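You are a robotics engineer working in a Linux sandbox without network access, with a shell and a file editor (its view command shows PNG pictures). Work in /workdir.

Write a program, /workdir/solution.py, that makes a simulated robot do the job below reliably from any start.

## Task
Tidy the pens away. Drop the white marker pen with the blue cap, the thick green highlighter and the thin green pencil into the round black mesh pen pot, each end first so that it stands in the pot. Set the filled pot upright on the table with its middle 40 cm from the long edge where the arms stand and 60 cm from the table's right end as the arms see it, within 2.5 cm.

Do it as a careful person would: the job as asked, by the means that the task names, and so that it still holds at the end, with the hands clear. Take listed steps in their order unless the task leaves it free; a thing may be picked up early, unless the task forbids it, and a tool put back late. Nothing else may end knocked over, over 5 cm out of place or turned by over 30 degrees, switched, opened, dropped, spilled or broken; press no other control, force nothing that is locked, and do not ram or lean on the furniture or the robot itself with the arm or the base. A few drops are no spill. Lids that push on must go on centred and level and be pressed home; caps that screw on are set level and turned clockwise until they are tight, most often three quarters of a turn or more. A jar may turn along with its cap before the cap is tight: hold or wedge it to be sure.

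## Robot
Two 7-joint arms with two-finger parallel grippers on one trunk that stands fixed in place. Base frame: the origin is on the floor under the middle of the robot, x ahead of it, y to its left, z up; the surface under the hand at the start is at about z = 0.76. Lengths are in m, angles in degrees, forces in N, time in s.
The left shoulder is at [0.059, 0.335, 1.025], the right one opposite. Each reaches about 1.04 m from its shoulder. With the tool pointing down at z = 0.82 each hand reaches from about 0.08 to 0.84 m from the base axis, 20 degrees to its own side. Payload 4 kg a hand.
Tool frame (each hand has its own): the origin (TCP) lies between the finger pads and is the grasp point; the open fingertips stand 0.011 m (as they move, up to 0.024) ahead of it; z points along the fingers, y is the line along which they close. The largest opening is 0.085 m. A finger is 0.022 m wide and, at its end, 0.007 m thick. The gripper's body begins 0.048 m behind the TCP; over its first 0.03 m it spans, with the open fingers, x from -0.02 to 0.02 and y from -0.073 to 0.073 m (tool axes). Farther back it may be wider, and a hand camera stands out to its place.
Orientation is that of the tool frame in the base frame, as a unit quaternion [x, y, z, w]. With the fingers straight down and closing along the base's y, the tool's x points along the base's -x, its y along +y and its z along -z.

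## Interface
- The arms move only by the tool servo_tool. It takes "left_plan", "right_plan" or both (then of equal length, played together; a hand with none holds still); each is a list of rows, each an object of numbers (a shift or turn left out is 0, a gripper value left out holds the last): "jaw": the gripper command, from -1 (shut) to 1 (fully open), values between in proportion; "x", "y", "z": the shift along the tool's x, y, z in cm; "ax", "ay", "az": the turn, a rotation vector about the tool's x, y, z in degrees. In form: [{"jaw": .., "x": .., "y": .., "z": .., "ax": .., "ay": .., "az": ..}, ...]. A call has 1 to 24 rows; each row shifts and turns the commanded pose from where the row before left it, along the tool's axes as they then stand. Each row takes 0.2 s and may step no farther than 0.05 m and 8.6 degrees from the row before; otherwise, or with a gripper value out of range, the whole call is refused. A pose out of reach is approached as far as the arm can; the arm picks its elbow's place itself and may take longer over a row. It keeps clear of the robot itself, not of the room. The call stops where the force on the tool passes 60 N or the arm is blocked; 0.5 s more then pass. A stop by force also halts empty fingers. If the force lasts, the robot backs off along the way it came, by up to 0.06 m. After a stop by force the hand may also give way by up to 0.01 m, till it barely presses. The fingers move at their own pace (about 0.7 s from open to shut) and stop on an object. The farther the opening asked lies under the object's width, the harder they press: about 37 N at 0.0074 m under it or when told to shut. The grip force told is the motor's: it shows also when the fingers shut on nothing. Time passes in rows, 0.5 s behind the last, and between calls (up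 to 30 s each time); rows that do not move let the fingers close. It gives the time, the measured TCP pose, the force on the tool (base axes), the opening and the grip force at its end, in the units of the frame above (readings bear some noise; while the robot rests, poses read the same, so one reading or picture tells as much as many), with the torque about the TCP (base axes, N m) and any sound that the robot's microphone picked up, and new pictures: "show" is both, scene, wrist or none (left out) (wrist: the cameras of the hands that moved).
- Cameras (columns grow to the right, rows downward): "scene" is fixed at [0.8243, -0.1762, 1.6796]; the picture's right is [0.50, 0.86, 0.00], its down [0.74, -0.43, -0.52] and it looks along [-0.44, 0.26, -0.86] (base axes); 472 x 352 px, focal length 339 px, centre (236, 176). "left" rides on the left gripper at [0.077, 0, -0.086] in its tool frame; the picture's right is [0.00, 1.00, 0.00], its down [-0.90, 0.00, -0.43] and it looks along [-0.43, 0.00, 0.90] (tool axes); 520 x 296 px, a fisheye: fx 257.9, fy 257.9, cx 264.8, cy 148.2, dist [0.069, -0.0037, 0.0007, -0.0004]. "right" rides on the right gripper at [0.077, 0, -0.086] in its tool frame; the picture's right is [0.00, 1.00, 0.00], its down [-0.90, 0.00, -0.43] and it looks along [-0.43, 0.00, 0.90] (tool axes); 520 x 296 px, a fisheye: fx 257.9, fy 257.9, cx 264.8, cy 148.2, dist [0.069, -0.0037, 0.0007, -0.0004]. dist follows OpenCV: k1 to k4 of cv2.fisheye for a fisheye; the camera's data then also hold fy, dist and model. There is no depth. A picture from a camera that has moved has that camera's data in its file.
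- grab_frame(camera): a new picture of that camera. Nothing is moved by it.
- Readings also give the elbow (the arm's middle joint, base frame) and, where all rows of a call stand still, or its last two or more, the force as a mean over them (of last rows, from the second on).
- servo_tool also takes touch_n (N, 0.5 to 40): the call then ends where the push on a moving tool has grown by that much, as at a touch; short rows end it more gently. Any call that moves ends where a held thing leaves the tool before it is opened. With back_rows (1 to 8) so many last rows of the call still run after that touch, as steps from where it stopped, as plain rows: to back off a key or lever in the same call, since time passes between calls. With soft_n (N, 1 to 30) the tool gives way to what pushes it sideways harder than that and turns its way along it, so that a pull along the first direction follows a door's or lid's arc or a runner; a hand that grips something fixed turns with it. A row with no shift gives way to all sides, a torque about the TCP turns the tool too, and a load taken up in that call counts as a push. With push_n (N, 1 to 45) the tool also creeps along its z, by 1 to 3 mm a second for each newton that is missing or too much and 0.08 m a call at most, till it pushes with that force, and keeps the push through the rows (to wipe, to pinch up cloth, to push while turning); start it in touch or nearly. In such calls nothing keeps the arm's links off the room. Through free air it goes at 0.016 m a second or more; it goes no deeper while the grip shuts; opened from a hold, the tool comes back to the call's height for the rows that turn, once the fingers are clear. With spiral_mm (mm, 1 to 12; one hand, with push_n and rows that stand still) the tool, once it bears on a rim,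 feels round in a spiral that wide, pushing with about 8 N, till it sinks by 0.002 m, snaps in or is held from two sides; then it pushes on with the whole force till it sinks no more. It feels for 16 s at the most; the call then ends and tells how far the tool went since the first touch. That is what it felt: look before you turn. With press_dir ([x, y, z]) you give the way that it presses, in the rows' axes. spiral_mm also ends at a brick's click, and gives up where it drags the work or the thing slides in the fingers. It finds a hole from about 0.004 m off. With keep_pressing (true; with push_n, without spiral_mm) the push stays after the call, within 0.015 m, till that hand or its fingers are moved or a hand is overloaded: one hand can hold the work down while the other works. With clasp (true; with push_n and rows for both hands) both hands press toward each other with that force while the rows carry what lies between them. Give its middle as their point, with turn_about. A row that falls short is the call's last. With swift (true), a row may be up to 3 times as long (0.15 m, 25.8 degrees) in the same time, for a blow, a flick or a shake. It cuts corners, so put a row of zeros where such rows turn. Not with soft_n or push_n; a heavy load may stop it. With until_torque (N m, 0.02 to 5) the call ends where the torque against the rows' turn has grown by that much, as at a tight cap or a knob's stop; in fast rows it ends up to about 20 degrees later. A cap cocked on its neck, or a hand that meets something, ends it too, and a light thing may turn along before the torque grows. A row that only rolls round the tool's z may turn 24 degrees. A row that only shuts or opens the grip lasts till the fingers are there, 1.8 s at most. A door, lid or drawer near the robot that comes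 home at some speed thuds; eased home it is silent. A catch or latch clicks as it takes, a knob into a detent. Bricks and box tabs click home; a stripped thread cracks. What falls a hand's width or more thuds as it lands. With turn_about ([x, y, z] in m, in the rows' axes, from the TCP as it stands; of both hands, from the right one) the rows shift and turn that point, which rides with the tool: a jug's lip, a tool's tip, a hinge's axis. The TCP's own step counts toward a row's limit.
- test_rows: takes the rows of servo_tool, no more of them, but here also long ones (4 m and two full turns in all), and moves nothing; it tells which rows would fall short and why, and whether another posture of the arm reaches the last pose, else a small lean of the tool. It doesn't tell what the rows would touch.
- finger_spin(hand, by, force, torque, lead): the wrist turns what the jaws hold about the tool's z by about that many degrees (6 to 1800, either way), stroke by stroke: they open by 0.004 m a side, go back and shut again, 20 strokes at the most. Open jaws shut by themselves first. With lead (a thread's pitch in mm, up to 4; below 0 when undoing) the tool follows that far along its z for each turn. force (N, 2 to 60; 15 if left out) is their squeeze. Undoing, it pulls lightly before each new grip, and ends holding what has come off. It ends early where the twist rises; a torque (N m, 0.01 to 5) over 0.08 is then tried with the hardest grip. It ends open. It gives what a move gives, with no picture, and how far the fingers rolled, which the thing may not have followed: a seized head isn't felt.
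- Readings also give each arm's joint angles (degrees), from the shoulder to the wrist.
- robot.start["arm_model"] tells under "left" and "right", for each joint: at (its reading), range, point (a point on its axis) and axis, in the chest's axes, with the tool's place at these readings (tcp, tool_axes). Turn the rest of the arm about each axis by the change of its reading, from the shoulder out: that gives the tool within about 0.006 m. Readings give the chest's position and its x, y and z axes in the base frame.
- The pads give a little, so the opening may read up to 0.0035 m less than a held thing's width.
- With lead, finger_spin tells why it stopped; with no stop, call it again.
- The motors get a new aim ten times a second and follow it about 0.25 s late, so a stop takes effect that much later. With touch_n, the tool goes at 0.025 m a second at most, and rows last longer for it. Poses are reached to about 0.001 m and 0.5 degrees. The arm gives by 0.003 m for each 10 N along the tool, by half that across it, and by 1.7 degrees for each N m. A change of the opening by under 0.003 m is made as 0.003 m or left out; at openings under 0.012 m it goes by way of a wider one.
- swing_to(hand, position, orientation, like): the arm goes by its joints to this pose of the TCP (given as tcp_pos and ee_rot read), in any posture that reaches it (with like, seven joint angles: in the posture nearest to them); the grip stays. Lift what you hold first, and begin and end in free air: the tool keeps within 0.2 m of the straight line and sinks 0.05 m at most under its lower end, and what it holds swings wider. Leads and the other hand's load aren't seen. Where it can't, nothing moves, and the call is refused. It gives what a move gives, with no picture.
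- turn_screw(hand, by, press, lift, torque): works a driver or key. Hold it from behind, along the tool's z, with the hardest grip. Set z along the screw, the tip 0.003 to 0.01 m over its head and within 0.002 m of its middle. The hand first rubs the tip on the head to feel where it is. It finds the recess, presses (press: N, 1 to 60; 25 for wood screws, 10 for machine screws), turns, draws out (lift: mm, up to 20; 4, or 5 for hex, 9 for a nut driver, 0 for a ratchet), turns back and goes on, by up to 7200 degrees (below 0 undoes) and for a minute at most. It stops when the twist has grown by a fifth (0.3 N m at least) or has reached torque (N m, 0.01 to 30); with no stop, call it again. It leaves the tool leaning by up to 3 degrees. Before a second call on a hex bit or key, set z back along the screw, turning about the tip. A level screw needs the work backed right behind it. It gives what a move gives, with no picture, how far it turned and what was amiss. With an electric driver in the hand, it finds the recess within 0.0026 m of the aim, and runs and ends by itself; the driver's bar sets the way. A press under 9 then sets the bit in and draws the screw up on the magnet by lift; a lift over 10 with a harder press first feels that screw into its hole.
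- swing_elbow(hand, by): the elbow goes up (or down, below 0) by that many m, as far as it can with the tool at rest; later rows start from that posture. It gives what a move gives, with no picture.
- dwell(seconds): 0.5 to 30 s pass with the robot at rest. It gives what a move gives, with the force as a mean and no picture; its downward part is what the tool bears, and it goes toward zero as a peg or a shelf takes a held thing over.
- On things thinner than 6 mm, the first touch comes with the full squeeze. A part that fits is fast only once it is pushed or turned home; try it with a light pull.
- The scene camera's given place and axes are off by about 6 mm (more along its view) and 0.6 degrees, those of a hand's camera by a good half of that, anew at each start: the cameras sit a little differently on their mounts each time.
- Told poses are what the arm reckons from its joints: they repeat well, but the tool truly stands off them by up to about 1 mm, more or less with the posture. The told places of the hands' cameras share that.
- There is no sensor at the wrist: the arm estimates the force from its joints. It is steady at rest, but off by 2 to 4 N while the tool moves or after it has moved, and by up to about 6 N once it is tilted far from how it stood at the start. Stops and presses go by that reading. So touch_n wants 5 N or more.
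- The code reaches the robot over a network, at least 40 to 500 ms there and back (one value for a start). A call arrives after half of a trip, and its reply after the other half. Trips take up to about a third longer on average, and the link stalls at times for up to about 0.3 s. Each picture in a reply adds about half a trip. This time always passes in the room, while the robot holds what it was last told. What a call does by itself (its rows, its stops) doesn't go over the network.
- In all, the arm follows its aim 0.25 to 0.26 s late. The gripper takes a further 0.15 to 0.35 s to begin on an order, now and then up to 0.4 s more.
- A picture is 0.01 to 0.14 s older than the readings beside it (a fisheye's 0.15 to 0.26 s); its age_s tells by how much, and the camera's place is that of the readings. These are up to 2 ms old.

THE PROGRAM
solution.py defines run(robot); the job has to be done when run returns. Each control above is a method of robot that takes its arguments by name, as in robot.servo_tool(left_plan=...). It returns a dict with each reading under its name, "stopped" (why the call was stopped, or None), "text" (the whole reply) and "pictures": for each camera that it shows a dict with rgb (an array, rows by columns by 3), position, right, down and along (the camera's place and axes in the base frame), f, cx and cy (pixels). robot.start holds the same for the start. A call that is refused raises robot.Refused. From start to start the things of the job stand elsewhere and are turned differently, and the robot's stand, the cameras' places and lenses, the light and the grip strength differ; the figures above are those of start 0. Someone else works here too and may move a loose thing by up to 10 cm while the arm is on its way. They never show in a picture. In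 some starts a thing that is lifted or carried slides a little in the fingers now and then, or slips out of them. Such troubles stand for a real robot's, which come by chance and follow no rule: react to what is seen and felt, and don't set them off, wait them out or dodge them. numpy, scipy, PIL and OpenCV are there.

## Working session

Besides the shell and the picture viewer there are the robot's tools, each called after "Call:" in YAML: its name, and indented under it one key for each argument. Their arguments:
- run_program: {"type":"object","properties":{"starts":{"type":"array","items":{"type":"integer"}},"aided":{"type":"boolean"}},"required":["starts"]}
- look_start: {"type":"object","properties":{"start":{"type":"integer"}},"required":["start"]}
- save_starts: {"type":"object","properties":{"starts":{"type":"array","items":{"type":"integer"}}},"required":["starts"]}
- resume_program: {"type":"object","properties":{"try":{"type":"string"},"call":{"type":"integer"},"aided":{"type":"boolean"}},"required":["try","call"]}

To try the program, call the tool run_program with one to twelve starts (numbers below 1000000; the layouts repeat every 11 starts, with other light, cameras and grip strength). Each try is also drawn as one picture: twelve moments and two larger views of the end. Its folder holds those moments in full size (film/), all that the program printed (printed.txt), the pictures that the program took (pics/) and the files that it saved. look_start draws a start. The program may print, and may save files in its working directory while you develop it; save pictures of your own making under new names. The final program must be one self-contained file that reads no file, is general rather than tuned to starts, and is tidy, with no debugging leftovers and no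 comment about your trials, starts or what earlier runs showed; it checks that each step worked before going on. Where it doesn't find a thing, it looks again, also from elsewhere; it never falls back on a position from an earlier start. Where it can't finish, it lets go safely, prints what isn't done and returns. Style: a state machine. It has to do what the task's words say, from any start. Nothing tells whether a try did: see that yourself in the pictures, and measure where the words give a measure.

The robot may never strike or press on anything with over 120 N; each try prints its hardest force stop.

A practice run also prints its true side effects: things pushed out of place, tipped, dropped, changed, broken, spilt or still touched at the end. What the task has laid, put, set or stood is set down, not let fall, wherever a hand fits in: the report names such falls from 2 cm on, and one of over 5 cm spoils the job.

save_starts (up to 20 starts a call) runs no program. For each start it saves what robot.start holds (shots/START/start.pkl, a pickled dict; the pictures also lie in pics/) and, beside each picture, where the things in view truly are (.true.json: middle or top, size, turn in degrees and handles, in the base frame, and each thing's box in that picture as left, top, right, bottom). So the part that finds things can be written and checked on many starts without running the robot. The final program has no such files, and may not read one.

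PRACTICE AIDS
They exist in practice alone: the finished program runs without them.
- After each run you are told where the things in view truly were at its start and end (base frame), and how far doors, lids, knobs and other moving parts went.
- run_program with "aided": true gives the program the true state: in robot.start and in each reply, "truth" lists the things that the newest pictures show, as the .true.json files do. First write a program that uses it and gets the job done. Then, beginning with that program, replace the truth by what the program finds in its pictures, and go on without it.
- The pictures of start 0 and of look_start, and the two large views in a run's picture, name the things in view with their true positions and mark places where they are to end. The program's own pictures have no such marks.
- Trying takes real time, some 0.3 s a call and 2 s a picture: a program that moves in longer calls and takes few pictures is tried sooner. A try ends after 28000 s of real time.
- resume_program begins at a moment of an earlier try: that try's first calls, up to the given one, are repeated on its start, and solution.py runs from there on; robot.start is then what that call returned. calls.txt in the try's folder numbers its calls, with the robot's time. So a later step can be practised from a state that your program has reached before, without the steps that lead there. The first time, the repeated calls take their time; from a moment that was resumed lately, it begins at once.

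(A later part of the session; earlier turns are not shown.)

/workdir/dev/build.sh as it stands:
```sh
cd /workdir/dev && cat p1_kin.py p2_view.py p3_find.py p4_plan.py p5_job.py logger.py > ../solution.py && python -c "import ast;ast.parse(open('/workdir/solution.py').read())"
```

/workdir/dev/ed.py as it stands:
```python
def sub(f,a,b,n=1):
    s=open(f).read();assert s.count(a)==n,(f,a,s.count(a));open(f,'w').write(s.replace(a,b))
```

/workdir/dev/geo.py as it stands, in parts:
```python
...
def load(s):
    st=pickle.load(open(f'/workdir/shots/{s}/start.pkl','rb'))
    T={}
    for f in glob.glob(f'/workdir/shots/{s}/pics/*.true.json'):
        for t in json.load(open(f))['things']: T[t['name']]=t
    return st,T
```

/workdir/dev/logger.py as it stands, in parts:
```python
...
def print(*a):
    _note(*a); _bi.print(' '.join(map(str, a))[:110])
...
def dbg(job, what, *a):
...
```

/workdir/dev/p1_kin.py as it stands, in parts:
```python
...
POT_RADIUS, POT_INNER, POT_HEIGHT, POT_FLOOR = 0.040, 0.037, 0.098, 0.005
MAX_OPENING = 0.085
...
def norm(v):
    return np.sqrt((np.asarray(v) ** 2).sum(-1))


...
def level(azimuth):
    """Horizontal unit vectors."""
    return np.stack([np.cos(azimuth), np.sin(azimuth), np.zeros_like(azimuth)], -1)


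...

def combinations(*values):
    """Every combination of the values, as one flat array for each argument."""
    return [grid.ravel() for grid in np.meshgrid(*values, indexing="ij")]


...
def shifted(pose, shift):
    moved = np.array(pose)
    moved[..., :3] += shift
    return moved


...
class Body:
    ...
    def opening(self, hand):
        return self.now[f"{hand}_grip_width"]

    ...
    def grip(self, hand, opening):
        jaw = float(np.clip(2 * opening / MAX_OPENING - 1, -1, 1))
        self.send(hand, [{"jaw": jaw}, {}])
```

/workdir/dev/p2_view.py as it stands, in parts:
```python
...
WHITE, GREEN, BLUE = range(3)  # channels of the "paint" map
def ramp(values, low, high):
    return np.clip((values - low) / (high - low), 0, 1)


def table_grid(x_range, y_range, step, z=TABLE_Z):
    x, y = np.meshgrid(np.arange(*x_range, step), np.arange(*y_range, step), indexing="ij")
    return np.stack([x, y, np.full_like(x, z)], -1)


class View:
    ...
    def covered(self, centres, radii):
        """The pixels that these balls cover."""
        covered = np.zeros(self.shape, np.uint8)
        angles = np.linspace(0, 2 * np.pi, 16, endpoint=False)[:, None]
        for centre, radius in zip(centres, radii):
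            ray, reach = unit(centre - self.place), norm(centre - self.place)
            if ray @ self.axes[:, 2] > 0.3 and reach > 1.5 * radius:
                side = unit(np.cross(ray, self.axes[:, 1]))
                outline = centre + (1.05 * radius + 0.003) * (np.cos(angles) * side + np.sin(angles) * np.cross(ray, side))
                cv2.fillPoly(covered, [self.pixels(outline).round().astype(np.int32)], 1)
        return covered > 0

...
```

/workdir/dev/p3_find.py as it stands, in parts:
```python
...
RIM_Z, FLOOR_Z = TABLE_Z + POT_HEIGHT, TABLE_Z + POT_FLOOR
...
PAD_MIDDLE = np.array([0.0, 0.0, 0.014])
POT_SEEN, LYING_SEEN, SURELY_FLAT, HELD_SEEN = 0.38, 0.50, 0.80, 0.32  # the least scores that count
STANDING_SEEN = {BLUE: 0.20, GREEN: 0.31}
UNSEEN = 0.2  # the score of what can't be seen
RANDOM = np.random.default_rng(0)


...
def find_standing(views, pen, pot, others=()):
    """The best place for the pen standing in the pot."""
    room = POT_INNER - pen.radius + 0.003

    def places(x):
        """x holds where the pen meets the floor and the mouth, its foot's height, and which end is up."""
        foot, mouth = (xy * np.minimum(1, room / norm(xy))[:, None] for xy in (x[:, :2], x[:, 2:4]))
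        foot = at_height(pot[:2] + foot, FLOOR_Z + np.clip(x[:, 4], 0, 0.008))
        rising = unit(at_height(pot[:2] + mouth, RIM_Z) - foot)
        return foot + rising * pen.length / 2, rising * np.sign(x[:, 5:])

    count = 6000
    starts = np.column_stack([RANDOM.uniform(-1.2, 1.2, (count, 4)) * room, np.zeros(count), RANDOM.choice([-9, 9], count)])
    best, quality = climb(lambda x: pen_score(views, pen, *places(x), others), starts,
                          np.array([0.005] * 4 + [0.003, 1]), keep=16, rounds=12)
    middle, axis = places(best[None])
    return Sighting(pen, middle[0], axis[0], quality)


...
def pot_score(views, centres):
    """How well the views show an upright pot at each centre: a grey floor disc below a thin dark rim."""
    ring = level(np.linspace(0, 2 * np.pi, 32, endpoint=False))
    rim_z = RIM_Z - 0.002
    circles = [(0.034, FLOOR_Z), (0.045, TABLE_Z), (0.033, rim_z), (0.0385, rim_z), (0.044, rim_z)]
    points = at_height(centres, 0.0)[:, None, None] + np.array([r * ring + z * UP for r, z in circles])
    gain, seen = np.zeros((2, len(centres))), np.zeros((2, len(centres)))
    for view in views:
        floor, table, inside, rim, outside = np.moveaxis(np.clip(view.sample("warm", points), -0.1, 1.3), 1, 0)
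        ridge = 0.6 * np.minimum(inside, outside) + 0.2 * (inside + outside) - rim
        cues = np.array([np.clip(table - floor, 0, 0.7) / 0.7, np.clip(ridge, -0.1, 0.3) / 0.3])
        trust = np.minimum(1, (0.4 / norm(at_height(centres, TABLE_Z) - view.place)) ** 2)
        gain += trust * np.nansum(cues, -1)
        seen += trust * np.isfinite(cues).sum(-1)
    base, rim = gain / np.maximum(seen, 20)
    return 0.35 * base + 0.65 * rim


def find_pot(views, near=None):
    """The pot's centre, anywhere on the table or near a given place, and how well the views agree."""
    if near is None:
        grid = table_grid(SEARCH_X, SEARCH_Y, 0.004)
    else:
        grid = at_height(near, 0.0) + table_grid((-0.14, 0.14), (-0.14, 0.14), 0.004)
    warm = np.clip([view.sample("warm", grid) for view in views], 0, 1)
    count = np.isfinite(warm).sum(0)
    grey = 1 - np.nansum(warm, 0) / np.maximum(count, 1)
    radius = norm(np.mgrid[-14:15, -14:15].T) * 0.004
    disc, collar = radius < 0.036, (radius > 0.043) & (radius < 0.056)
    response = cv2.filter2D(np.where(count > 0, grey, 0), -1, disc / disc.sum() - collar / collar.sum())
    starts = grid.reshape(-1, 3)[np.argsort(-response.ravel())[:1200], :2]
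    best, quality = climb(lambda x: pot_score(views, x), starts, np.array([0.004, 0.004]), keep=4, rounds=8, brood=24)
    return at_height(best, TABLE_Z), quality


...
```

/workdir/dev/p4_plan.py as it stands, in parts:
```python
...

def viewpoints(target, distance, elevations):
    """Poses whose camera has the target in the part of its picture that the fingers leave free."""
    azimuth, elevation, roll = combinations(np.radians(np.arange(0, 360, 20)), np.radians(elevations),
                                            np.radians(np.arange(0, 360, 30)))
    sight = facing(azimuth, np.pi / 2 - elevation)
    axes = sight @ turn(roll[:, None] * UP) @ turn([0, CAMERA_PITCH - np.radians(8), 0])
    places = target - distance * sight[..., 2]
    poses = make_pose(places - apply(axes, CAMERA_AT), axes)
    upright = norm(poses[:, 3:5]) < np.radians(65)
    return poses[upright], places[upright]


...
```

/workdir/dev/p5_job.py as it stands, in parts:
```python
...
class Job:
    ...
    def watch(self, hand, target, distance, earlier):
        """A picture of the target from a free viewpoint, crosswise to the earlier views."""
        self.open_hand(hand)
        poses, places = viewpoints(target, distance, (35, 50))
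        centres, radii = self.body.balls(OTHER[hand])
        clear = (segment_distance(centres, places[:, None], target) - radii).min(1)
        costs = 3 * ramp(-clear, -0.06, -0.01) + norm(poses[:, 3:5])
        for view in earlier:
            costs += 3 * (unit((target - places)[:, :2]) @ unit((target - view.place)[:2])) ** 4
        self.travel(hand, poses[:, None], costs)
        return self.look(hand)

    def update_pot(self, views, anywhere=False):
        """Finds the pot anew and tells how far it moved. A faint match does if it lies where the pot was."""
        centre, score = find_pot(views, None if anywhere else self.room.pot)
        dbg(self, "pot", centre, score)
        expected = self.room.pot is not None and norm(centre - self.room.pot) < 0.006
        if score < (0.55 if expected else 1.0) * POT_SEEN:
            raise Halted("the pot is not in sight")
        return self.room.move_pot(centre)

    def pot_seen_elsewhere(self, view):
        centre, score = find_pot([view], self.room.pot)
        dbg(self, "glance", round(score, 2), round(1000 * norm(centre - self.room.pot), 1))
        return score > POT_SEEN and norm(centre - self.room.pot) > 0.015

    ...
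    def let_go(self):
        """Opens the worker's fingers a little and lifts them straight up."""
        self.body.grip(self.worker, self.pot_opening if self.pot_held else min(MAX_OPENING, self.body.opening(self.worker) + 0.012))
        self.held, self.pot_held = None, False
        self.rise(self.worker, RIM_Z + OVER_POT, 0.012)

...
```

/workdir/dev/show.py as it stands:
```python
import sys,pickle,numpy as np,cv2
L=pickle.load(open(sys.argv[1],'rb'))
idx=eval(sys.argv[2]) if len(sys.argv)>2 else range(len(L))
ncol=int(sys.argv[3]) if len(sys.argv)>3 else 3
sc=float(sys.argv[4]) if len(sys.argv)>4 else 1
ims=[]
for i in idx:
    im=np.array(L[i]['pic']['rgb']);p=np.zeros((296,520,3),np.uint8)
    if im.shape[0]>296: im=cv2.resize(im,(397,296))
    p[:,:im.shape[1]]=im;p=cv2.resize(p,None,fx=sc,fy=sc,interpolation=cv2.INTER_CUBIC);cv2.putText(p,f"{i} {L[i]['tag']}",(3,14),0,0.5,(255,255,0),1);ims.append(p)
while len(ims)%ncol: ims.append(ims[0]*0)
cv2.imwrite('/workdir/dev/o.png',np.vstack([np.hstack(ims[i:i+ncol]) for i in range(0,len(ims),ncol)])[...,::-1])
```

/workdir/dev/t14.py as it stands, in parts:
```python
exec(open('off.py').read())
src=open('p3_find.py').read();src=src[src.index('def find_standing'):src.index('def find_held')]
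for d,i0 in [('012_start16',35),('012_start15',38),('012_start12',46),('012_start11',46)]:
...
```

```bash
cd /workdir/dev && bash build.sh; for s in 0 4 5; do echo "## $s"; grep -A7 "^drop on" ../runs/014_start$s/dbg.txt | grep "drop on\|lying" | grep -v " 0\.9[0-9] \[.*0\.76[489]\]" | cut -c1-110; done; grep -B3 "the pot has moved" ../runs/014_start5/dbg.txt | cut -c1-110; python -c "
import pickle
L=pickle.load(open('../runs/014_start5/log.pkl','rb'))
print([(i,e['tag']) for i,e in enumerate(L) if 'grasp_pen' in e['tag']])"
```

```text
## 0
drop on blending tool for blue ink
   lying marker 0.84 [0.542 0.161 0.769] ax [0.95 0.31 0.  ] err [ 0  0 -1]
drop on eraser
drop on blue ink pad
## 4
drop on ink roller
   lying pencil 0.85 [0.296 0.198 0.764] ax [1.   0.02 0.  ] err [2 0 0]
   lying marker 0.84 [ 0.533 -0.291  0.781] ax [-0.3   0.94  0.14] err [0 0 1]
drop on white card with a blue corner
   lying pencil 0.88 [0.295 0.198 0.764] ax [1.   0.02 0.  ] err [1 0 0]
   lying highlighter 0.72 [0.589 0.175 0.768] ax [0.05 1.   0.  ] err [ 0 -2 -1]
drop on blending tool for blue ink
   lying pencil 0.79 [0.53  0.115 0.764] ax [0.99 0.15 0.  ] err [ 0 -1  0]
## 5
drop on white card with a blue corner
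   lying highlighter 0.89 [ 0.734 -0.216  0.768] ax [ 0.7  -0.71  0.  ] err [0 1 0]
   lying pencil 0.87 [0.371 0.186 0.764] ax [0.89 0.46 0.  ] err [2 0 0]
   lying marker 0.62 [0.636 0.126 0.77 ] ax [-1.   -0.07 -0.01] err [ 0 -2  1]
drop on blending tool for blue ink
   lying pencil 0.88 [0.371 0.186 0.764] ax [0.89 0.47 0.  ] err [2 0 0]
   lying highlighter 0.78 [0.643 0.057 0.782] ax [ 0.42 -0.87  0.26] err [0 0 1]
drop on ink roller
   lying pencil 0.87 [ 0.512 -0.118  0.764] ax [0.87 0.49 0.  ] err [2 1 0]
   glance 0.82 0.5
   lying highlighter 0.85 [0.642 0.058 0.782] ax [ 0.41 -0.87  0.26] err [-1  1  1]
   glance 0.41 190.1
grasp_pen: the pot has moved
--
   glance 0.81 1.5
   lying highlighter 0.85 [0.642 0.057 0.782] ax [ 0.42 -0.87  0.26] err [-1  0  1]
   glance 0.39 188.7
grasp_pen: the pot has moved
--
   glance 0.81 1.4
   lying highlighter 0.85 [0.642 0.057 0.782] ax [ 0.41 -0.87  0.25] err [-1  0  1]
   glance 0.4 191.1
grasp_pen: the pot has moved
[(8, 'grasp_pen l 65'), (9, 'grasp_pen l 69'), (10, 'grasp_pen l 72'), (19, 'grasp_pen r 161'), (20, 'grasp_pen r 165'), (21, 'grasp_pen r 167'), (30, 'grasp_pen r 241'), (31, 'grasp_pen r 246'), (32, 'grasp_pen r 248'), (44, 'grasp_pen l 373'), (45, 'grasp_pen l 378'), (46, 'grasp_pen l 380'), (58, 'grasp_pen r 493'), (59, 'grasp_pen r 498'), (60, 'grasp_pen r 500'), (72, 'grasp_pen r 623'), (73, 'grasp_pen r 628'), (74, 'grasp_pen r 630'), (86, 'grasp_pen l 747'), (87, 'grasp_pen l 752'), (99, 'grasp_pen l 851'), (100, 'grasp_pen l 855'), (112, 'grasp_pen l 950'), (113, 'grasp_pen l 954'), (125, 'grasp_pen l 1051'), (126, 'grasp_pen l 1056'), (127, 'grasp_pen l 1058'), (136, 'grasp_pen l 1134'), (137, 'grasp_pen l 1139'), (138, 'grasp_pen l 1141'), (150, 'grasp_pen l 1255'), (151, 'grasp_pen l 1259'), (152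, 'grasp_pen l 1262'), (164, 'grasp_pen l 1367'), (165, 'grasp_pen l 1372'), (166, 'grasp_pen l 1374')]
```

```bash
cd /workdir/dev && timeout 100 python show.py ../runs/014_start5/log.pkl "[86,87]" 2 1.3; grep -h glance ../runs/01[34]*/dbg.txt | awk '$3>15{print $2}' | sort -n | tail -12 | tr '\n' ' '
```

```text
0.26 0.27 0.28 0.29 0.31 0.33 0.33 0.33 0.34 0.39 0.4 0.41 
```

View /workdir/dev/o.png

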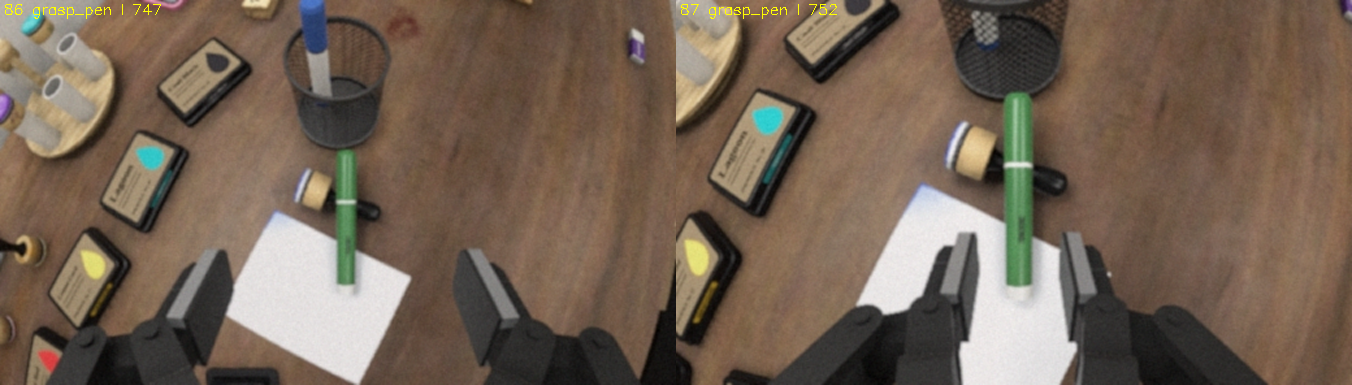

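```bash
cd /workdir/dev && python - <<'E'
exec(open('/workdir/dev/ed.py').read())
sub('p3_find.py','''    response = cv2.filter2D(np.where(count > 0, grey, 0), -1, disc / disc.sum() - collar / collar.sum())
''','''    response = cv2.filter2D(np.where(count > 0, grey, 0), -1, disc / disc.sum() - collar / collar.sum())
    if near is not None:
        response[norm((grid - near)[..., :2]) > POT_DRIFT] = -np.inf
''')
sub('p3_find.py','table_grid((-0.14, 0.14), (-0.14, 0.14), 0.004)','table_grid((-0.17, 0.17), (-0.17, 0.17), 0.004)')
sub('p3_find.py','''POT_SEEN, LYING_SEEN, SURELY_FLAT, HELD_SEEN = 0.38, 0.50, 0.80, 0.32  # the least scores that count
STANDING_SEEN = {BLUE: 0.20, GREEN: 0.31}
UNSEEN = 0.2  # the score of what can't be seen
RANDOM = np.random.default_rng(0)
''','''POT_DRIFT = 0.115  # how far someone may have moved the pot between two looks
RANDOM = np.random.default_rng(0)

# Scores run from 0 to 1. These are the least that count as a find.
POT_FAINT, POT_SEEN, POT_CLEAR = 0.21, 0.38, 0.50
LYING_SEEN, SURELY_FLAT, HELD_SEEN = 0.50, 0.80, 0.32
STANDING_SEEN = {BLUE: 0.20, GREEN: 0.31}
UNSEEN = 0.2  # what a hidden part scores
''')
sub('p5_job.py','if score < (0.55 if expected else 1.0) * POT_SEEN:','if score < (POT_FAINT if expected else POT_SEEN):')
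sub('p5_job.py','return score > POT_SEEN and norm(centre','return score > POT_CLEAR and norm(centre')
E
awk 'length>120 && !/dbg\(/ {print FILENAME":"FNR": "$0}' p[1-5]*.py; python -m pyflakes --version; python -m flake8 --version
```

```text
p1_kin.py:120:     links = [(x, y, z - drop, 0.012) for x in (-0.005, 0.005) for y, z in ((half + 0.020, -0.025), (0.55 * half + 0.037, -0.046))]
p2_view.py:73:                 outline = centre + (1.05 * radius + 0.003) * (np.cos(angles) * side + np.sin(angles) * np.cross(ray, side))
p3_find.py:225:     starts = np.column_stack([RANDOM.uniform(-1.2, 1.2, (count, 4)) * room, np.zeros(count), RANDOM.choice([-9, 9], count)])
p4_plan.py:236:     side, foot_in, mouth_in = combinations(np.radians(np.arange(0, 360, 15)), [0, 0.005, 0.012, 0.02, 0.03], [-0.003, 0, 0.006, 0.014])
p4_plan.py:245:     lane, heading, drop = combinations(np.argsort(lane_costs)[:48], np.radians(np.arange(0, 360, 15)), [0.002, 0.009, 0.018])
p4_plan.py:256:     hover, high = (shifted(low, (z - FLOOR_Z - drop[:, None]) * rising / rising[:, 2:]) for z in (top + 0.035, RIM_Z + 0.018))
p4_plan.py:261:     costs = lane_costs[lane] + 30 * drop + 2 * ramp(-hand_gap, -0.008, 0.002) + norm(low[:, 3:5]) + ramp(-lowest, -0.08, -0.05)
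p4_plan.py:267:     side, flip, slant, opening = combinations(np.radians(np.arange(0, 360, 10)), [-1, 1], np.radians([-30, -15, 0, 15, 30]),
p5_job.py:158:         self.body.grip(self.worker, self.pot_opening if self.pot_held else min(MAX_OPENING, self.body.opening(self.worker) + 0.012))
python3.13: No module named pyflakes
python3.13: No module named flake8
```

```bash
cd /workdir/dev && python - <<'E'
exec(open('/workdir/dev/ed.py').read())
sub('p1_kin.py','''    links = [(x, y, z - drop, 0.012) for x in (-0.005, 0.005) for y, z in ((half + 0.020, -0.025), (0.55 * half + 0.037, -0.046))]
''','''    knuckles = (half + 0.020, -0.025), (0.55 * half + 0.037, -0.046)
    links = [(x, y, z - drop, 0.012) for x in (-0.005, 0.005) for y, z in knuckles]
''')
sub('p1_kin.py','''def combinations(''','''def circle(step_degrees):
    """Angles all the way round."""
    return np.radians(np.arange(0, 360, step_degrees))


def combinations(''')
sub('p2_view.py','''                outline = centre + (1.05 * radius + 0.003) * (np.cos(angles) * side + np.sin(angles) * np.cross(ray, side))
''','''                ring = np.cos(angles) * side + np.sin(angles) * np.cross(ray, side)
                outline = centre + (1.05 * radius + 0.003) * ring
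''')
sub('p2_view.py','np.linspace(0, 2 * np.pi, 16, endpoint=False)[:, None]','circle(22.5)[:, None]')
sub('p3_find.py','level(np.linspace(0, 2 * np.pi, 32, endpoint=False))','level(circle(11.25))')
sub('p3_find.py','''    starts = np.column_stack([RANDOM.uniform(-1.2, 1.2, (count, 4)) * room, np.zeros(count), RANDOM.choice([-9, 9], count)])
''','''    starts = np.column_stack([RANDOM.uniform(-1.2, 1.2, (count, 4)) * play, np.zeros(count),
                              RANDOM.choice([-9, 9], count)])
''')
sub('p3_find.py','room = POT_INNER - pen.radius + 0.003','play = POT_INNER - pen.radius + 0.003')
sub('p3_find.py','np.minimum(1, room / norm(xy))','np.minimum(1, play / norm(xy))')
sub('p4_plan.py','''    azimuth, elevation, roll = combinations(np.radians(np.arange(0, 360, 20)), np.radians(elevations),
                                            np.radians(np.arange(0, 360, 30)))
''','''    azimuth, elevation, roll = combinations(circle(20), np.radians([35, 50]), circle(30))
''')
sub('p4_plan.py','def viewpoints(target, distance, elevations):','def viewpoints(target, distance):')
sub('p5_job.py','viewpoints(target, distance, (35, 50))','viewpoints(target, distance)')
sub('p4_plan.py','combinations(np.radians(np.arange(0, 360, 15)), [0, 0.005','combinations(circle(15), [0, 0.005')
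sub('p4_plan.py','[:48], np.radians(np.arange(0, 360, 15)),','[:48], circle(15),')
sub('p4_plan.py','''    hover, high = (shifted(low, (z - FLOOR_Z - drop[:, None]) * rising / rising[:, 2:]) for z in (top + 0.035, RIM_Z + 0.018))
''','''    hover, high = (shifted(low, (z - FLOOR_Z - drop[:, None]) * rising / rising[:, 2:])
                   for z in (top + 0.035, RIM_Z + 0.018))
''')
sub('p4_plan.py','''    costs = lane_costs[lane] + 30 * drop + 2 * ramp(-hand_gap, -0.008, 0.002) + norm(low[:, 3:5]) + ramp(-lowest, -0.08, -0.05)
''','''    costs = (lane_costs[lane] + 30 * drop + norm(low[:, 3:5]) + 2 * ramp(-hand_gap, -0.008, 0.002)
             + ramp(-lowest, -0.08, -0.05))
''')
sub('p4_plan.py','''combinations(np.radians(np.arange(0, 360, 10)), [-1, 1], np.radians([-30, -15, 0, 15, 30]),
                                              [0.018, 0.014])''','''combinations(circle(10), [-1, 1], np.radians([-30, -15, 0, 15, 30]), [0.018, 0.014])''')
sub('p5_job.py','''        self.body.grip(self.worker, self.pot_opening if self.pot_held else min(MAX_OPENING, self.body.opening(self.worker) + 0.012))
''','''        self.body.grip(self.worker, self.pot_opening if self.pot_held else self.body.opening(self.worker) + 0.012)
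''')
E
cat > final.sh <<'E'
cd /workdir/dev && cat p1_kin.py p2_view.py p3_find.py p4_plan.py p5_job.py | grep -v "dbg(" | python -c "import sys;sys.stdout.write(sys.stdin.read().rstrip()+'\n')" > final.py && python - <<'P'
import ast,re
s=open('/workdir/dev/final.py').read();t=ast.parse(s)
names=[n.name for n in ast.walk(t) if isinstance(n,(ast.FunctionDef,ast.ClassDef))]+[x.id for n in t.body if isinstance(n,ast.Assign) for g in n.targets for x in ast.walk(g) if isinstance(x,ast.Name)]+[n.attr for n in ast.walk(t) if isinstance(n,ast.Attribute) and isinstance(n.ctx,ast.Store)]
print('unused:',[n for n in set(names) if len(re.findall(r'\b'+n+r'\b',s))<2 and not n.startswith('__')])
for f in ast.walk(t):
    if isinstance(f,ast.FunctionDef):
        st={n.id for n in ast.walk(f) if isinstance(n,ast.Name) and isinstance(n.ctx,ast.Store)}|{a.arg for a in f.args.args};ld={n.id for n in ast.walk(f) if isinstance(n,ast.Name) and isinstance(n.ctx,ast.Load)}
        if st-ld-{'_','self'}: print('unused local',f.name,st-ld)
print('long:',[i+1 for i,l in enumerate(s.splitlines()) if len(l)>120],len(s.splitlines()),'lines')
P
E
bash final.sh; bash build.sh; cat > chk.py <<'E'
import sys,glob,pickle,numpy as np
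for d in sorted(glob.glob('/workdir/runs/'+sys.argv[1]+'*')):
    L=pickle.load(open(d+'/log.pkl','rb'));T={}
    for e in L: T.update(e['truth'])
    top=np.array(T['craft table']['top']);p=np.array(T['pen pot']['centre'])
    print(d.split('/')[-1],'pot off %.1f mm'%(1000*np.hypot(p[0]-top[0]+0.025,p[1]-top[1]+0.30)),'tilt',T['pen pot'].get('tilt'),[(round(1000*np.hypot(*(np.array(T[n]['centre'])-p)[:2])),T[n]['centre'][2]) for n in('marker pen','highlighter','pencil')])
E
```

```text
unused: ['SIDE']
long: [] 1447 lines
```

Call:
run_program:
  starts: [18,19,20,21,22,23,24,25]
  aided: true

```text
start 18: the program ran to its end; ended at 431 s after 185 calls; force stops 0; side effects: none; picture: runs/015_start18/film.png
truly, at the start (base frame, m): marker pen middle [0.306, -0.1, 0.769], turned -68.0 degrees; pen pot middle [0.439, -0.052, 0.809], turned -19.0 degrees; highlighter middle [0.566, -0.084, 0.768], turned -41.0 degrees; pencil middle [0.288, 0.126, 0.764], turned 165.0 degrees; craft table top [0.645, 0.15, 0.76], turned -90.0 degrees; ink roller middle [0.567, -0.32, 0.767], turned -90.0 degrees; rubber roller middle [0.634, -0.32, 0.776], turned to 1.8 degrees (shut 0.0, open 360.0); white card with a blue corner middle [0.589, 0.126, 0.761], its own corners [[0.52, 0.181, 0.76], [0.519, 0.073, 0.76], [0.659, 0.072, 0.76], [0.659, 0.18, 0.76]], 100% lying open; eraser middle [0.32, -0.36, 0.766], turned -90.0 degrees; heat tool switch middle [0.655, -0.436, 0.815], turned to -12.0 degrees (shut -12.0, open 12.0); craft heat tool middle [0.596, -0.435, 0.785], turned -90.0 degrees; blending tool for blue ink middle [0.603, 0.044, 0.773], turned -84.0 degrees; blue foam pad middle [0.642, 0.049, 0.779], turned -84.0 degrees; blue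 ink pad middle [0.595, 0.258, 0.768], turned -59.0 degrees; embosser lever middle [0.567, -0.64, 0.875], turned to -0.0 degrees (shut 0.0, open 33.0); blue ink pad lid middle [0.684, 0.301, 0.767], turned -64.0 degrees
truly, at the end (base frame, m): marker pen middle [0.626, -0.13, 0.831], turned 84.0 degrees; pen pot middle [0.62, -0.149, 0.809], turned -15.0 degrees; highlighter middle [0.644, -0.154, 0.825], turned 100.0 degrees; pencil middle [0.614, -0.163, 0.835], turned 52.0 degrees; craft table top [0.645, 0.15, 0.76], turned -90.0 degrees; embosser lever middle [0.567, -0.64, 0.875], turned to -0.0 degrees (shut 0.0, open 33.0); eraser middle [0.32, -0.36, 0.766], turned -90.0 degrees; craft heat tool middle [0.596, -0.435, 0.785], turned -90.0 degrees; blank white card middle [0.575, 0.475, 0.761], its own corners [[0.503, 0.525, 0.76], [0.508, 0.417, 0.76], [0.648, 0.425, 0.76], [0.642, 0.532, 0.76]], 100% lying open; heat tool switch middle [0.655, -0.436, 0.815], turned to -12.0 degrees (shut -12.0, open 12.0); ink roller middle [0.567, -0.32, 0.767], turned -90.0 degrees; cream card middle [0.57, 0.615, 0.761], its own corners [[0.502, 0.671, 0.76], [0.498, 0.563, 0.76], [0.638, 0.558, 0.76], [0.642, 0.666, 0.76]], 100% lying open; embosser die middle [0.61, -0.64, 0.783], slid to -0.0 (shut 0.0, open 0.008); seal embosser middle [0.587, -0.64, 0.803], turned -90.0 degrees; rubber roller middle [0.634, -0.32, 0.776], turned to 1.8 degrees (shut 0.0, open 360.0); blue ink pad middle [0.595, 0.258, 0.768], turned -59.0 degrees
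truly, parts that move: rubber roller turns from 0 (shut) to 360 (open) degrees: 1.8 at the start, 1.8 to 1.8 on the way, 1.8 at the end; heat tool switch turns from -12 (shut) to 12 (open) degrees: -12 at the start, -12 to -12 on the way, -12 at the end; embosser lever turns from 0 (shut) to 33 (open) degrees: -0 at the start, -0 to -0 on the way, -0 at the end; embosser die slides from 0 (shut) to 8 (open) mm: -0 at the start, -0 to -0 on the way, -0 at the end
inspect_pot: no way found for the right hand
Done: the three pens stand in the pot, and the pot is on its spot.

start 19: the program ran to its end; ended at 347 s after 155 calls; force stops 0; side effects: none; picture: runs/015_start19/film.png
truly, at the start (base frame, m): marker pen middle [0.316, 0.074, 0.769], turned 82.0 degrees; pen pot middle [0.464, -0.145, 0.809], turned -169.0 degrees; highlighter middle [0.55, 0.067, 0.768], turned -97.0 degrees; pencil middle [0.528, -0.043, 0.764], turned 5.0 degrees; craft table top [0.695, 0.15, 0.76], turned -90.0 degrees; eraser middle [0.37, -0.36, 0.766], turned -90.0 degrees; ink roller middle [0.617, -0.32, 0.767], turned -90.0 degrees; rubber roller middle [0.684, -0.32, 0.776], turned to 1.8 degrees (shut 0.0, open 360.0); craft heat tool middle [0.646, -0.435, 0.785], turned -90.0 degrees; heat tool switch middle [0.705, -0.436, 0.815], turned to -12.0 degrees (shut -12.0, open 12.0); embosser lever middle [0.617, -0.64, 0.875], turned to -0.0 degrees (shut 0.0, open 33.0)
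truly, at the end (base frame, m): marker pen middle [0.687, -0.15, 0.831], turned 7.0 degrees; pen pot middle [0.668, -0.152, 0.809], turned -169.0 degrees; highlighter middle [0.674, -0.13, 0.825], turned -41.0 degrees; pencil middle [0.676, -0.167, 0.836], turned -67.0 degrees; embosser lever middle [0.617, -0.64, 0.875], turned to -0.0 degrees (shut 0.0, open 33.0); eraser middle [0.37, -0.36, 0.766], turned -90.0 degrees; blank white card middle [0.625, 0.475, 0.761], its own corners [[0.553, 0.525, 0.76], [0.558, 0.417, 0.76], [0.698, 0.425, 0.76], [0.692, 0.532, 0.76]], 100% lying open; craft heat tool middle [0.646, -0.435, 0.785], turned -90.0 degrees; heat tool switch middle [0.705, -0.436, 0.815], turned to -12.0 degrees (shut -12.0, open 12.0); ink roller middle [0.617, -0.32, 0.767], turned -90.0 degrees; cream card middle [0.62, 0.615, 0.761], its own corners [[0.552, 0.671, 0.76], [0.548, 0.563, 0.76], [0.688, 0.558, 0.76], [0.692, 0.666, 0.76]], 100% lying open; embosser die middle [0.66, -0.64, 0.783], slid to -0.0 (shut 0.0, open 0.008); seal embosser middle [0.637, -0.64, 0.803], turned -90.0 degrees
truly, parts that move: rubber roller turns from 0 (shut) to 360 (open) degrees: 1.8 at the start, 1.8 to 1.8 on the way, 1.8 at the end; heat tool switch turns from -12 (shut) to 12 (open) degrees: -12 at the start, -12 to -12 on the way, -12 at the end; embosser lever turns from 0 (shut) to 33 (open) degrees: -0 at the start, -0 to -0 on the way, -0 at the end; embosser die slides from 0 (shut) to 8 (open) mm: -0 at the start, -0 to -0 on the way, -0 at the end
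Done: the three pens stand in the pot, and the pot is on its spot.

start 20: the program ran to its end; ended at 461 s after 203 calls; force stops 0; side effects: none; picture: runs/015_start20/film.png
truly, at the start (base frame, m): marker pen middle [0.581, 0.07, 0.769], turned 169.0 degrees; pen pot middle [0.38, -0.043, 0.809], turned -106.0 degrees; highlighter middle [0.657, -0.061, 0.768], turned -112.0 degrees; pencil middle [0.417, 0.238, 0.764], turned 32.0 degrees; craft table top [0.695, 0.25, 0.76], turned -90.0 degrees; eraser middle [0.37, -0.26, 0.766], turned -90.0 degrees; ink roller middle [0.617, -0.22, 0.767], turned -90.0 degrees; white card with a blue corner middle [0.639, 0.226, 0.761], its own corners [[0.57, 0.281, 0.76], [0.569, 0.173, 0.76], [0.709, 0.172, 0.76], [0.709, 0.28, 0.76]], 100% lying open; blending tool for blue ink middle [0.653, 0.144, 0.773], turned -84.0 degrees; blue foam pad middle [0.692, 0.149, 0.779], turned -84.0 degrees; rubber roller middle [0.685, -0.22, 0.776], turned to 1.8 degrees (shut 0.0, open 360.0); blue ink pad middle [0.645, 0.358, 0.768], turned -59.0 degrees
truly, at the end (base frame, m): marker pen middle [0.662, -0.046, 0.826], turned -154.0 degrees; pen pot middle [0.67, -0.05, 0.809], turned -154.0 degrees; highlighter middle [0.666, -0.062, 0.822], turned -55.0 degrees; pencil middle [0.682, -0.038, 0.836], turned 68.0 degrees; craft table top [0.695, 0.25, 0.76], turned -90.0 degrees; embosser lever middle [0.617, -0.54, 0.875], turned to -0.0 degrees (shut 0.0, open 33.0); eraser middle [0.37, -0.26, 0.766], turned -90.0 degrees; embosser die middle [0.66, -0.54, 0.783], slid to -0.0 (shut 0.0, open 0.008); seal embosser middle [0.637, -0.54, 0.803], turned -90.0 degrees; blue ink pad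 middle [0.645, 0.358, 0.768], turned -59.0 degrees; craft heat tool middle [0.646, -0.335, 0.785], turned -90.0 degrees; heat tool switch middle [0.705, -0.336, 0.815], turned to -12.0 degrees (shut -12.0, open 12.0)
truly, parts that move: rubber roller turns from 0 (shut) to 360 (open) degrees: 1.8 at the start, 1.8 to 1.8 on the way, 1.8 at the end; embosser lever turns from 0 (shut) to 33 (open) degrees: -0 at the start, -0 to -0 on the way, -0 at the end; embosser die slides from 0 (shut) to 8 (open) mm: -0 at the start, -0 to -0 on the way, -0 at the end; heat tool switch turns from -12 (shut) to 12 (open) degrees: -12 at the start, -12 to -12 on the way, -12 at the end
The highlighter has moved.
inspect_pot: no way found for the left hand
Done: the three pens stand in the pot, and the pot is on its spot.

start 21: the program ran to its end; ended at 671 s after 317 calls; force stops 0; side effects: none; picture: runs/015_start21/film.png
truly, at the start (base frame, m): marker pen middle [0.292, 0.218, 0.769], turned -110.0 degrees; pen pot middle [0.378, -0.084, 0.809], turned -174.0 degrees; highlighter middle [0.407, -0.216, 0.768], turned 102.0 degrees; pencil middle [0.551, 0.008, 0.764], turned 169.0 degrees; craft table top [0.645, 0.2, 0.76], turned -90.0 degrees; ink roller middle [0.567, -0.27, 0.767], turned -90.0 degrees; eraser middle [0.32, -0.31, 0.766], turned -90.0 degrees; heat tool switch middle [0.655, -0.386, 0.815], turned to -12.0 degrees (shut -12.0, open 12.0); craft heat tool middle [0.596, -0.385, 0.785], turned -90.0 degrees; rubber roller middle [0.635, -0.27, 0.776], turned to 1.8 degrees (shut 0.0, open 360.0); embosser lever middle [0.567, -0.59, 0.875], turned to -0.0 degrees (shut 0.0, open 33.0)
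truly, at the end (base frame, m): marker pen middle [0.62, -0.109, 0.826], turned -152.0 degrees; pen pot middle [0.62, -0.098, 0.809], turned -171.0 degrees; highlighter middle [0.606, -0.099, 0.823], turned -42.0 degrees; pencil middle [0.638, -0.1, 0.836], turned -34.0 degrees; craft table top [0.645, 0.2, 0.76], turned -90.0 degrees; embosser lever middle [0.567, -0.59, 0.875], turned to -0.0 degrees (shut 0.0, open 33.0); eraser middle [0.32, -0.31, 0.766], turned -90.0 degrees; craft heat tool middle [0.596, -0.385, 0.785], turned -90.0 degrees; embosser die middle [0.61, -0.59, 0.783], slid to -0.0 (shut 0.0, open 0.008); seal embosser middle [0.587, -0.59, 0.803], turned -90.0 degrees; heat tool switch middle [0.655, -0.386, 0.815], turned to -12.0 degrees (shut -12.0, open 12.0); blue ink pad middle [0.595, 0.308, 0.768], turned -59.0 degrees; ink roller middle [0.567, -0.27, 0.767], turned -90.0 degrees
truly, parts that move: heat tool switch turns from -12 (shut) to 12 (open) degrees: -12 at the start, -12 to -12 on the way, -12 at the end; rubber roller turns from 0 (shut) to 360 (open) degrees: 1.8 at the start, 1.8 to 1.8 on the way, 1.8 at the end; embosser lever turns from 0 (shut) to 33 (open) degrees: -0 at the start, -0 to -0 on the way, -0 at the end; embosser die slides from 0 (shut) to 8 (open) mm: -0 at the start, -0 to -0 on the way, -0 at the end
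grasp_pen: the marker is no longer where it was
carry_pen: left hand: stopped in row 6 (left hand): the held thing left the tool; the commanded pose is now th
choose_step: it found no way there; nothing moved
survey: it found no way there; nothing moved
grasp_pen: right hand: stopped in row 6 (right hand): the held thing left the tool; the commanded pose is now 
Done: the three pens stand in the pot, and the pot is on its spot.

start 22: the program ran to its end; ended at 370 s after 158 calls; force stops 0; side effects: none; picture: runs/015_start22/film.png
truly, at the start (base frame, m): marker pen middle [0.321, 0.157, 0.769], turned 9.0 degrees; pen pot middle [0.344, 0.057, 0.809], turned 129.0 degrees; highlighter middle [0.632, -0.117, 0.768], turned 167.0 degrees; pencil middle [0.475, 0.121, 0.764], turned 105.0 degrees; craft table top [0.645, 0.25, 0.76], turned -90.0 degrees; white card with a blue corner middle [0.589, 0.226, 0.761], its own corners [[0.52, 0.281, 0.76], [0.519, 0.173, 0.76], [0.659, 0.172, 0.76], [0.659, 0.28, 0.76]], 100% lying open; blue ink pad middle [0.595, 0.358, 0.768], turned -59.0 degrees; blending tool for blue ink middle [0.603, 0.144, 0.773], turned -84.0 degrees; blue foam pad middle [0.642, 0.149, 0.779], turned -84.0 degrees; blue ink pad lid middle [0.684, 0.401, 0.767], turned -64.0 degrees; eraser middle [0.32, -0.26, 0.766], turned -90.0 degrees; blank white card middle [0.575, 0.575, 0.761], its own corners [[0.503, 0.625, 0.76], [0.508, 0.517, 0.76], [0.648, 0.525, 0.76], [0.642, 0.632, 0.76]], 100% lying open; ink roller middle [0.567, -0.22, 0.767], turned -90.0 degrees
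truly, at the end (base frame, m): marker pen middle [0.601, -0.055, 0.831], turned 148.0 degrees; pen pot middle [0.622, -0.051, 0.809], turned 129.0 degrees; highlighter middle [0.623, -0.064, 0.821], turned -162.0 degrees; pencil middle [0.607, -0.041, 0.836], turned 175.0 degrees; craft table top [0.645, 0.25, 0.76], turned -90.0 degrees; embosser lever middle [0.567, -0.54, 0.875], turned to -0.0 degrees (shut 0.0, open 33.0); embosser die middle [0.61, -0.54, 0.783], slid to -0.0 (shut 0.0, open 0.008); seal embosser middle [0.587, -0.54, 0.803], turned -90.0 degrees; blank white card middle [0.575, 0.575, 0.761], its own corners [[0.503, 0.625, 0.76], [0.508, 0.517, 0.76], [0.648, 0.525, 0.76], [0.642, 0.632, 0.76]], 100% lying open; blue ink pad middle [0.595, 0.358, 0.768], turned -59.0 degrees; craft heat tool middle [0.596, -0.335, 0.785], turned -90.0 degrees; eraser middle [0.32, -0.26, 0.766], turned -90.0 degrees; heat tool switch middle [0.655, -0.336, 0.815], turned to -12.0 degrees (shut -12.0, open 12.0); cream card middle [0.57, 0.715, 0.761], its own corners [[0.502, 0.771, 0.76], [0.498, 0.663, 0.76], [0.638, 0.658, 0.76], [0.642, 0.766, 0.76]], 100% lying open; blue ink pad lid middle [0.684, 0.401, 0.767], turned -64.0 degrees
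truly, parts that move: embosser lever turns from 0 (shut) to 33 (open) degrees: -0 at the start, -0 to -0 on the way, -0 at the end; embosser die slides from 0 (shut) to 8 (open) mm: -0 at the start, -0 to -0 on the way, -0 at the end; heat tool switch turns from -12 (shut) to 12 (open) degrees: -12 at the start, -12 to -12 on the way, -12 at the end; rubber roller turns from 0 (shut) to 360 (open) degrees: 1.8 at the start, 1.8 to 1.8 on the way, 1.8 at the end
Done: the three pens stand in the pot, and the pot is on its spot.

start 23: the program ran to its end; ended at 453 s after 202 calls; force stops 0; side effects: none; picture: runs/015_start23/film.png
truly, at the start (base frame, m): marker pen middle [0.314, -0.04, 0.769], turned -78.0 degrees; pen pot middle [0.418, -0.165, 0.809], turned -27.0 degrees; highlighter middle [0.434, -0.05, 0.768], turned 43.0 degrees; pencil middle [0.472, 0.311, 0.764], turned -87.0 degrees; craft table top [0.645, 0.2, 0.76], turned -90.0 degrees; white card with a blue corner middle [0.589, 0.176, 0.761], its own corners [[0.52, 0.231, 0.76], [0.519, 0.123, 0.76], [0.659, 0.122, 0.76], [0.659, 0.23, 0.76]], 100% lying open; blending tool for blue ink middle [0.603, 0.094, 0.773], turned -84.0 degrees; blue ink pad middle [0.595, 0.308, 0.768], turned -59.0 degrees; ink roller middle [0.567, -0.27, 0.767], turned -90.0 degrees; eraser middle [0.32, -0.31, 0.766], turned -90.0 degrees; rubber roller middle [0.635, -0.27, 0.776], turned to 1.8 degrees (shut 0.0, open 360.0)
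truly, at the end (base frame, m): marker pen middle [0.607, -0.111, 0.829], turned 8.0 degrees; pen pot middle [0.619, -0.099, 0.809], turned -24.0 degrees; highlighter middle [0.628, -0.106, 0.82], turned -114.0 degrees; pencil middle [0.64, -0.101, 0.838], turned -43.0 degrees; craft table top [0.645, 0.2, 0.76], turned -90.0 degrees; embosser lever middle [0.567, -0.59, 0.875], turned to -0.0 degrees (shut 0.0, open 33.0); blank white card middle [0.575, 0.525, 0.761], its own corners [[0.503, 0.575, 0.76], [0.508, 0.467, 0.76], [0.648, 0.475, 0.76], [0.642, 0.582, 0.76]], 100% lying open; eraser middle [0.32, -0.31, 0.766], turned -90.0 degrees; craft heat tool middle [0.596, -0.385, 0.785], turned -90.0 degrees; embosser die middle [0.61, -0.59, 0.783], slid to -0.0 (shut 0.0, open 0.008); seal embosser middle [0.587, -0.59, 0.803], turned -90.0 degrees; heat tool switch middle [0.655, -0.386, 0.815], turned to -12.0 degrees (shut -12.0, open 12.0); cream card middle [0.57, 0.665, 0.761], its own corners [[0.502, 0.721, 0.76], [0.498, 0.613, 0.76], [0.638, 0.608, 0.76], [0.642, 0.716, 0.76]], 100% lying open; blue ink pad middle [0.595, 0.308, 0.768], turned -59.0 degrees; ink roller middle [0.567, -0.27, 0.767], turned -90.0 degrees
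truly, parts that move: rubber roller turns from 0 (shut) to 360 (open) degrees: 1.8 at the start, 1.8 to 1.8 on the way, 1.8 at the end; embosser lever turns from 0 (shut) to 33 (open) degrees: -0 at the start, -0 to -0 on the way, -0 at the end; embosser die slides from 0 (shut) to 8 (open) mm: -0 at the start, -0 to -0 on the way, -0 at the end; heat tool switch turns from -12 (shut) to 12 (open) degrees: -12 at the start, -12 to -12 on the way, -12 at the end; mister trigger turns from 0 (shut) to 22 (open) degrees: -0 at the start, -0 to -0 on the way, -0 at the end
grasp_pen: the highlighter is no longer where it was
Done: the three pens stand in the pot, and the pot is on its spot.

start 24: the program ran to its end; ended at 371 s after 158 calls; force stops 0; side effects: none; picture: runs/015_start24/film.png
truly, at the start (base frame, m): marker pen middle [0.359, -0.177, 0.769], turned 32.0 degrees; pen pot middle [0.638, -0.094, 0.809], turned -106.0 degrees; highlighter middle [0.747, -0.069, 0.768], turned 81.0 degrees; pencil middle [0.346, 0.226, 0.764], turned 96.0 degrees; craft table top [0.695, 0.15, 0.76], turned -90.0 degrees; white card with a blue corner middle [0.639, 0.126, 0.761], its own corners [[0.57, 0.181, 0.76], [0.569, 0.073, 0.76], [0.709, 0.072, 0.76], [0.709, 0.18, 0.76]], 100% lying open; blue ink pad middle [0.645, 0.258, 0.768], turned -59.0 degrees; eraser middle [0.37, -0.36, 0.766], turned -90.0 degrees; blending tool for blue ink middle [0.653, 0.044, 0.773], turned -84.0 degrees; blue foam pad middle [0.692, 0.049, 0.779], turned -84.0 degrees; ink roller middle [0.617, -0.32, 0.767], turned -90.0 degrees; blue ink pad lid middle [0.734, 0.301, 0.767], turned -64.0 degrees
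truly, at the end (base frame, m): marker pen middle [0.681, -0.165, 0.831], turned -31.0 degrees; pen pot middle [0.669, -0.148, 0.809], turned -57.0 degrees; highlighter middle [0.661, -0.166, 0.825], turned 158.0 degrees; pencil middle [0.653, -0.159, 0.836], turned 72.0 degrees; craft table top [0.695, 0.15, 0.76], turned -90.0 degrees; embosser lever middle [0.617, -0.64, 0.875], turned to -0.0 degrees (shut 0.0, open 33.0); eraser middle [0.37, -0.36, 0.766], turned -90.0 degrees; blank white card middle [0.625, 0.475, 0.761], its own corners [[0.553, 0.525, 0.76], [0.558, 0.417, 0.76], [0.698, 0.425, 0.76], [0.692, 0.532, 0.76]], 100% lying open; craft heat tool middle [0.646, -0.435, 0.785], turned -90.0 degrees; heat tool switch middle [0.705, -0.436, 0.815], turned to -12.0 degrees (shut -12.0, open 12.0); ink roller middle [0.617, -0.32, 0.767], turned -90.0 degrees; cream card middle [0.62, 0.615, 0.761], its own corners [[0.552, 0.671, 0.76], [0.548, 0.563, 0.76], [0.688, 0.558, 0.76], [0.692, 0.666, 0.76]], 100% lying open; embosser die middle [0.66, -0.64, 0.783], slid to -0.0 (shut 0.0, open 0.008); seal embosser middle [0.637, -0.64, 0.803], turned -90.0 degrees
truly, parts that move: embosser lever turns from 0 (shut) to 33 (open) degrees: -0 at the start, -0 to -0 on the way, -0 at the end; heat tool switch turns from -12 (shut) to 12 (open) degrees: -12 at the start, -12 to -12 on the way, -12 at the end; embosser die slides from 0 (shut) to 8 (open) mm: -0 at the start, -0 to -0 on the way, -0 at the end; rubber roller turns from 0 (shut) to 360 (open) degrees: 1.8 at the start, 1.8 to 1.8 on the way, 1.8 at the end; mister trigger turns from 0 (shut) to 22 (open) degrees: -0 at the start, -0 to -0 on the way, -0 at the end
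Done: the three pens stand in the pot, and the pot is on its spot.

start 25: the program ran to its end; ended at 1029 s after 466 calls; force stops 0; side effects: none; picture: runs/015_start25/film.png
truly, at the start (base frame, m): marker pen middle [0.297, -0.133, 0.769], turned 145.0 degrees; pen pot middle [0.426, -0.301, 0.809], turned 111.0 degrees; highlighter middle [0.661, -0.131, 0.768], turned 31.0 degrees; pencil middle [0.305, 0.289, 0.764], turned 91.0 degrees; craft table top [0.645, 0.2, 0.76], turned -90.0 degrees; blending tool for blue ink middle [0.603, 0.094, 0.773], turned -84.0 degrees; white card with a blue corner middle [0.589, 0.176, 0.761], its own corners [[0.52, 0.231, 0.76], [0.519, 0.123, 0.76], [0.659, 0.122, 0.76], [0.659, 0.23, 0.76]], 100% lying open; blue foam pad middle [0.642, 0.099, 0.779], turned -84.0 degrees; eraser middle [0.32, -0.31, 0.766], turned -90.0 degrees; blue ink pad middle [0.595, 0.308, 0.768], turned -59.0 degrees
truly, at the end (base frame, m): marker pen middle [0.633, -0.081, 0.832], turned 103.0 degrees; pen pot middle [0.622, -0.102, 0.809], turned 61.0 degrees; highlighter middle [0.605, -0.101, 0.825], turned -158.0 degrees; pencil middle [0.633, -0.113, 0.836], turned -53.0 degrees; craft table top [0.645, 0.2, 0.76], turned -90.0 degrees; embosser lever middle [0.567, -0.59, 0.875], turned to -0.0 degrees (shut 0.0, open 33.0); eraser middle [0.32, -0.31, 0.766], turned -90.0 degrees; blank white card middle [0.575, 0.525, 0.761], its own corners [[0.503, 0.575, 0.76], [0.508, 0.467, 0.76], [0.648, 0.475, 0.76], [0.642, 0.582, 0.76]], 100% lying open; craft heat tool middle [0.596, -0.385, 0.785], turned -90.0 degrees; embosser die middle [0.61, -0.59, 0.783], slid to -0.0 (shut 0.0, open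 0.008); heat tool switch middle [0.655, -0.386, 0.815], turned to -12.0 degrees (shut -12.0, open 12.0); seal embosser middle [0.587, -0.59, 0.803], turned -90.0 degrees; cream card middle [0.57, 0.665, 0.761], its own corners [[0.502, 0.721, 0.76], [0.498, 0.613, 0.76], [0.638, 0.608, 0.76], [0.642, 0.716, 0.76]], 100% lying open; ink roller middle [0.567, -0.27, 0.767], turned -90.0 degrees; blue ink pad middle [0.595, 0.308, 0.768], turned -59.0 degrees
truly, parts that move: embosser lever turns from 0 (shut) to 33 (open) degrees: -0 at the start, -0 to -0 on the way, -0 at the end; embosser die slides from 0 (shut) to 8 (open) mm: -0 at the start, -0 to -0 on the way, -0 at the end; heat tool switch turns from -12 (shut) to 12 (open) degrees: -12 at the start, -12 to -12 on the way, -12 at the end; rubber roller turns from 0 (shut) to 360 (open) degrees: 1.8 at the start, 1.7 to 1.8 on the way, 1.7 at the end
grasp_pen: right hand: stopped in row 6 (right hand): the held thing left the tool; the commanded pose is now 
carry_pen: left hand: stopped in row 7 (left hand): the held thing left the tool; the commanded pose is now th
grasp_pen: left hand: stopped in row 12 (left hand): the held thing left the tool; the commanded pose is now t
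grasp_pen: left hand: stopped in row 7 (left hand): the held thing left the tool; the commanded pose is now th
carry_pen: left hand: stopped in row 8 (left hand): the held thing left the tool; the commanded pose is now th
inspect_pot: no way found for the right hand
inspect_pot: no way found for the right hand
Done: the three pens stand in the pot, and the pot is on its spot.
```

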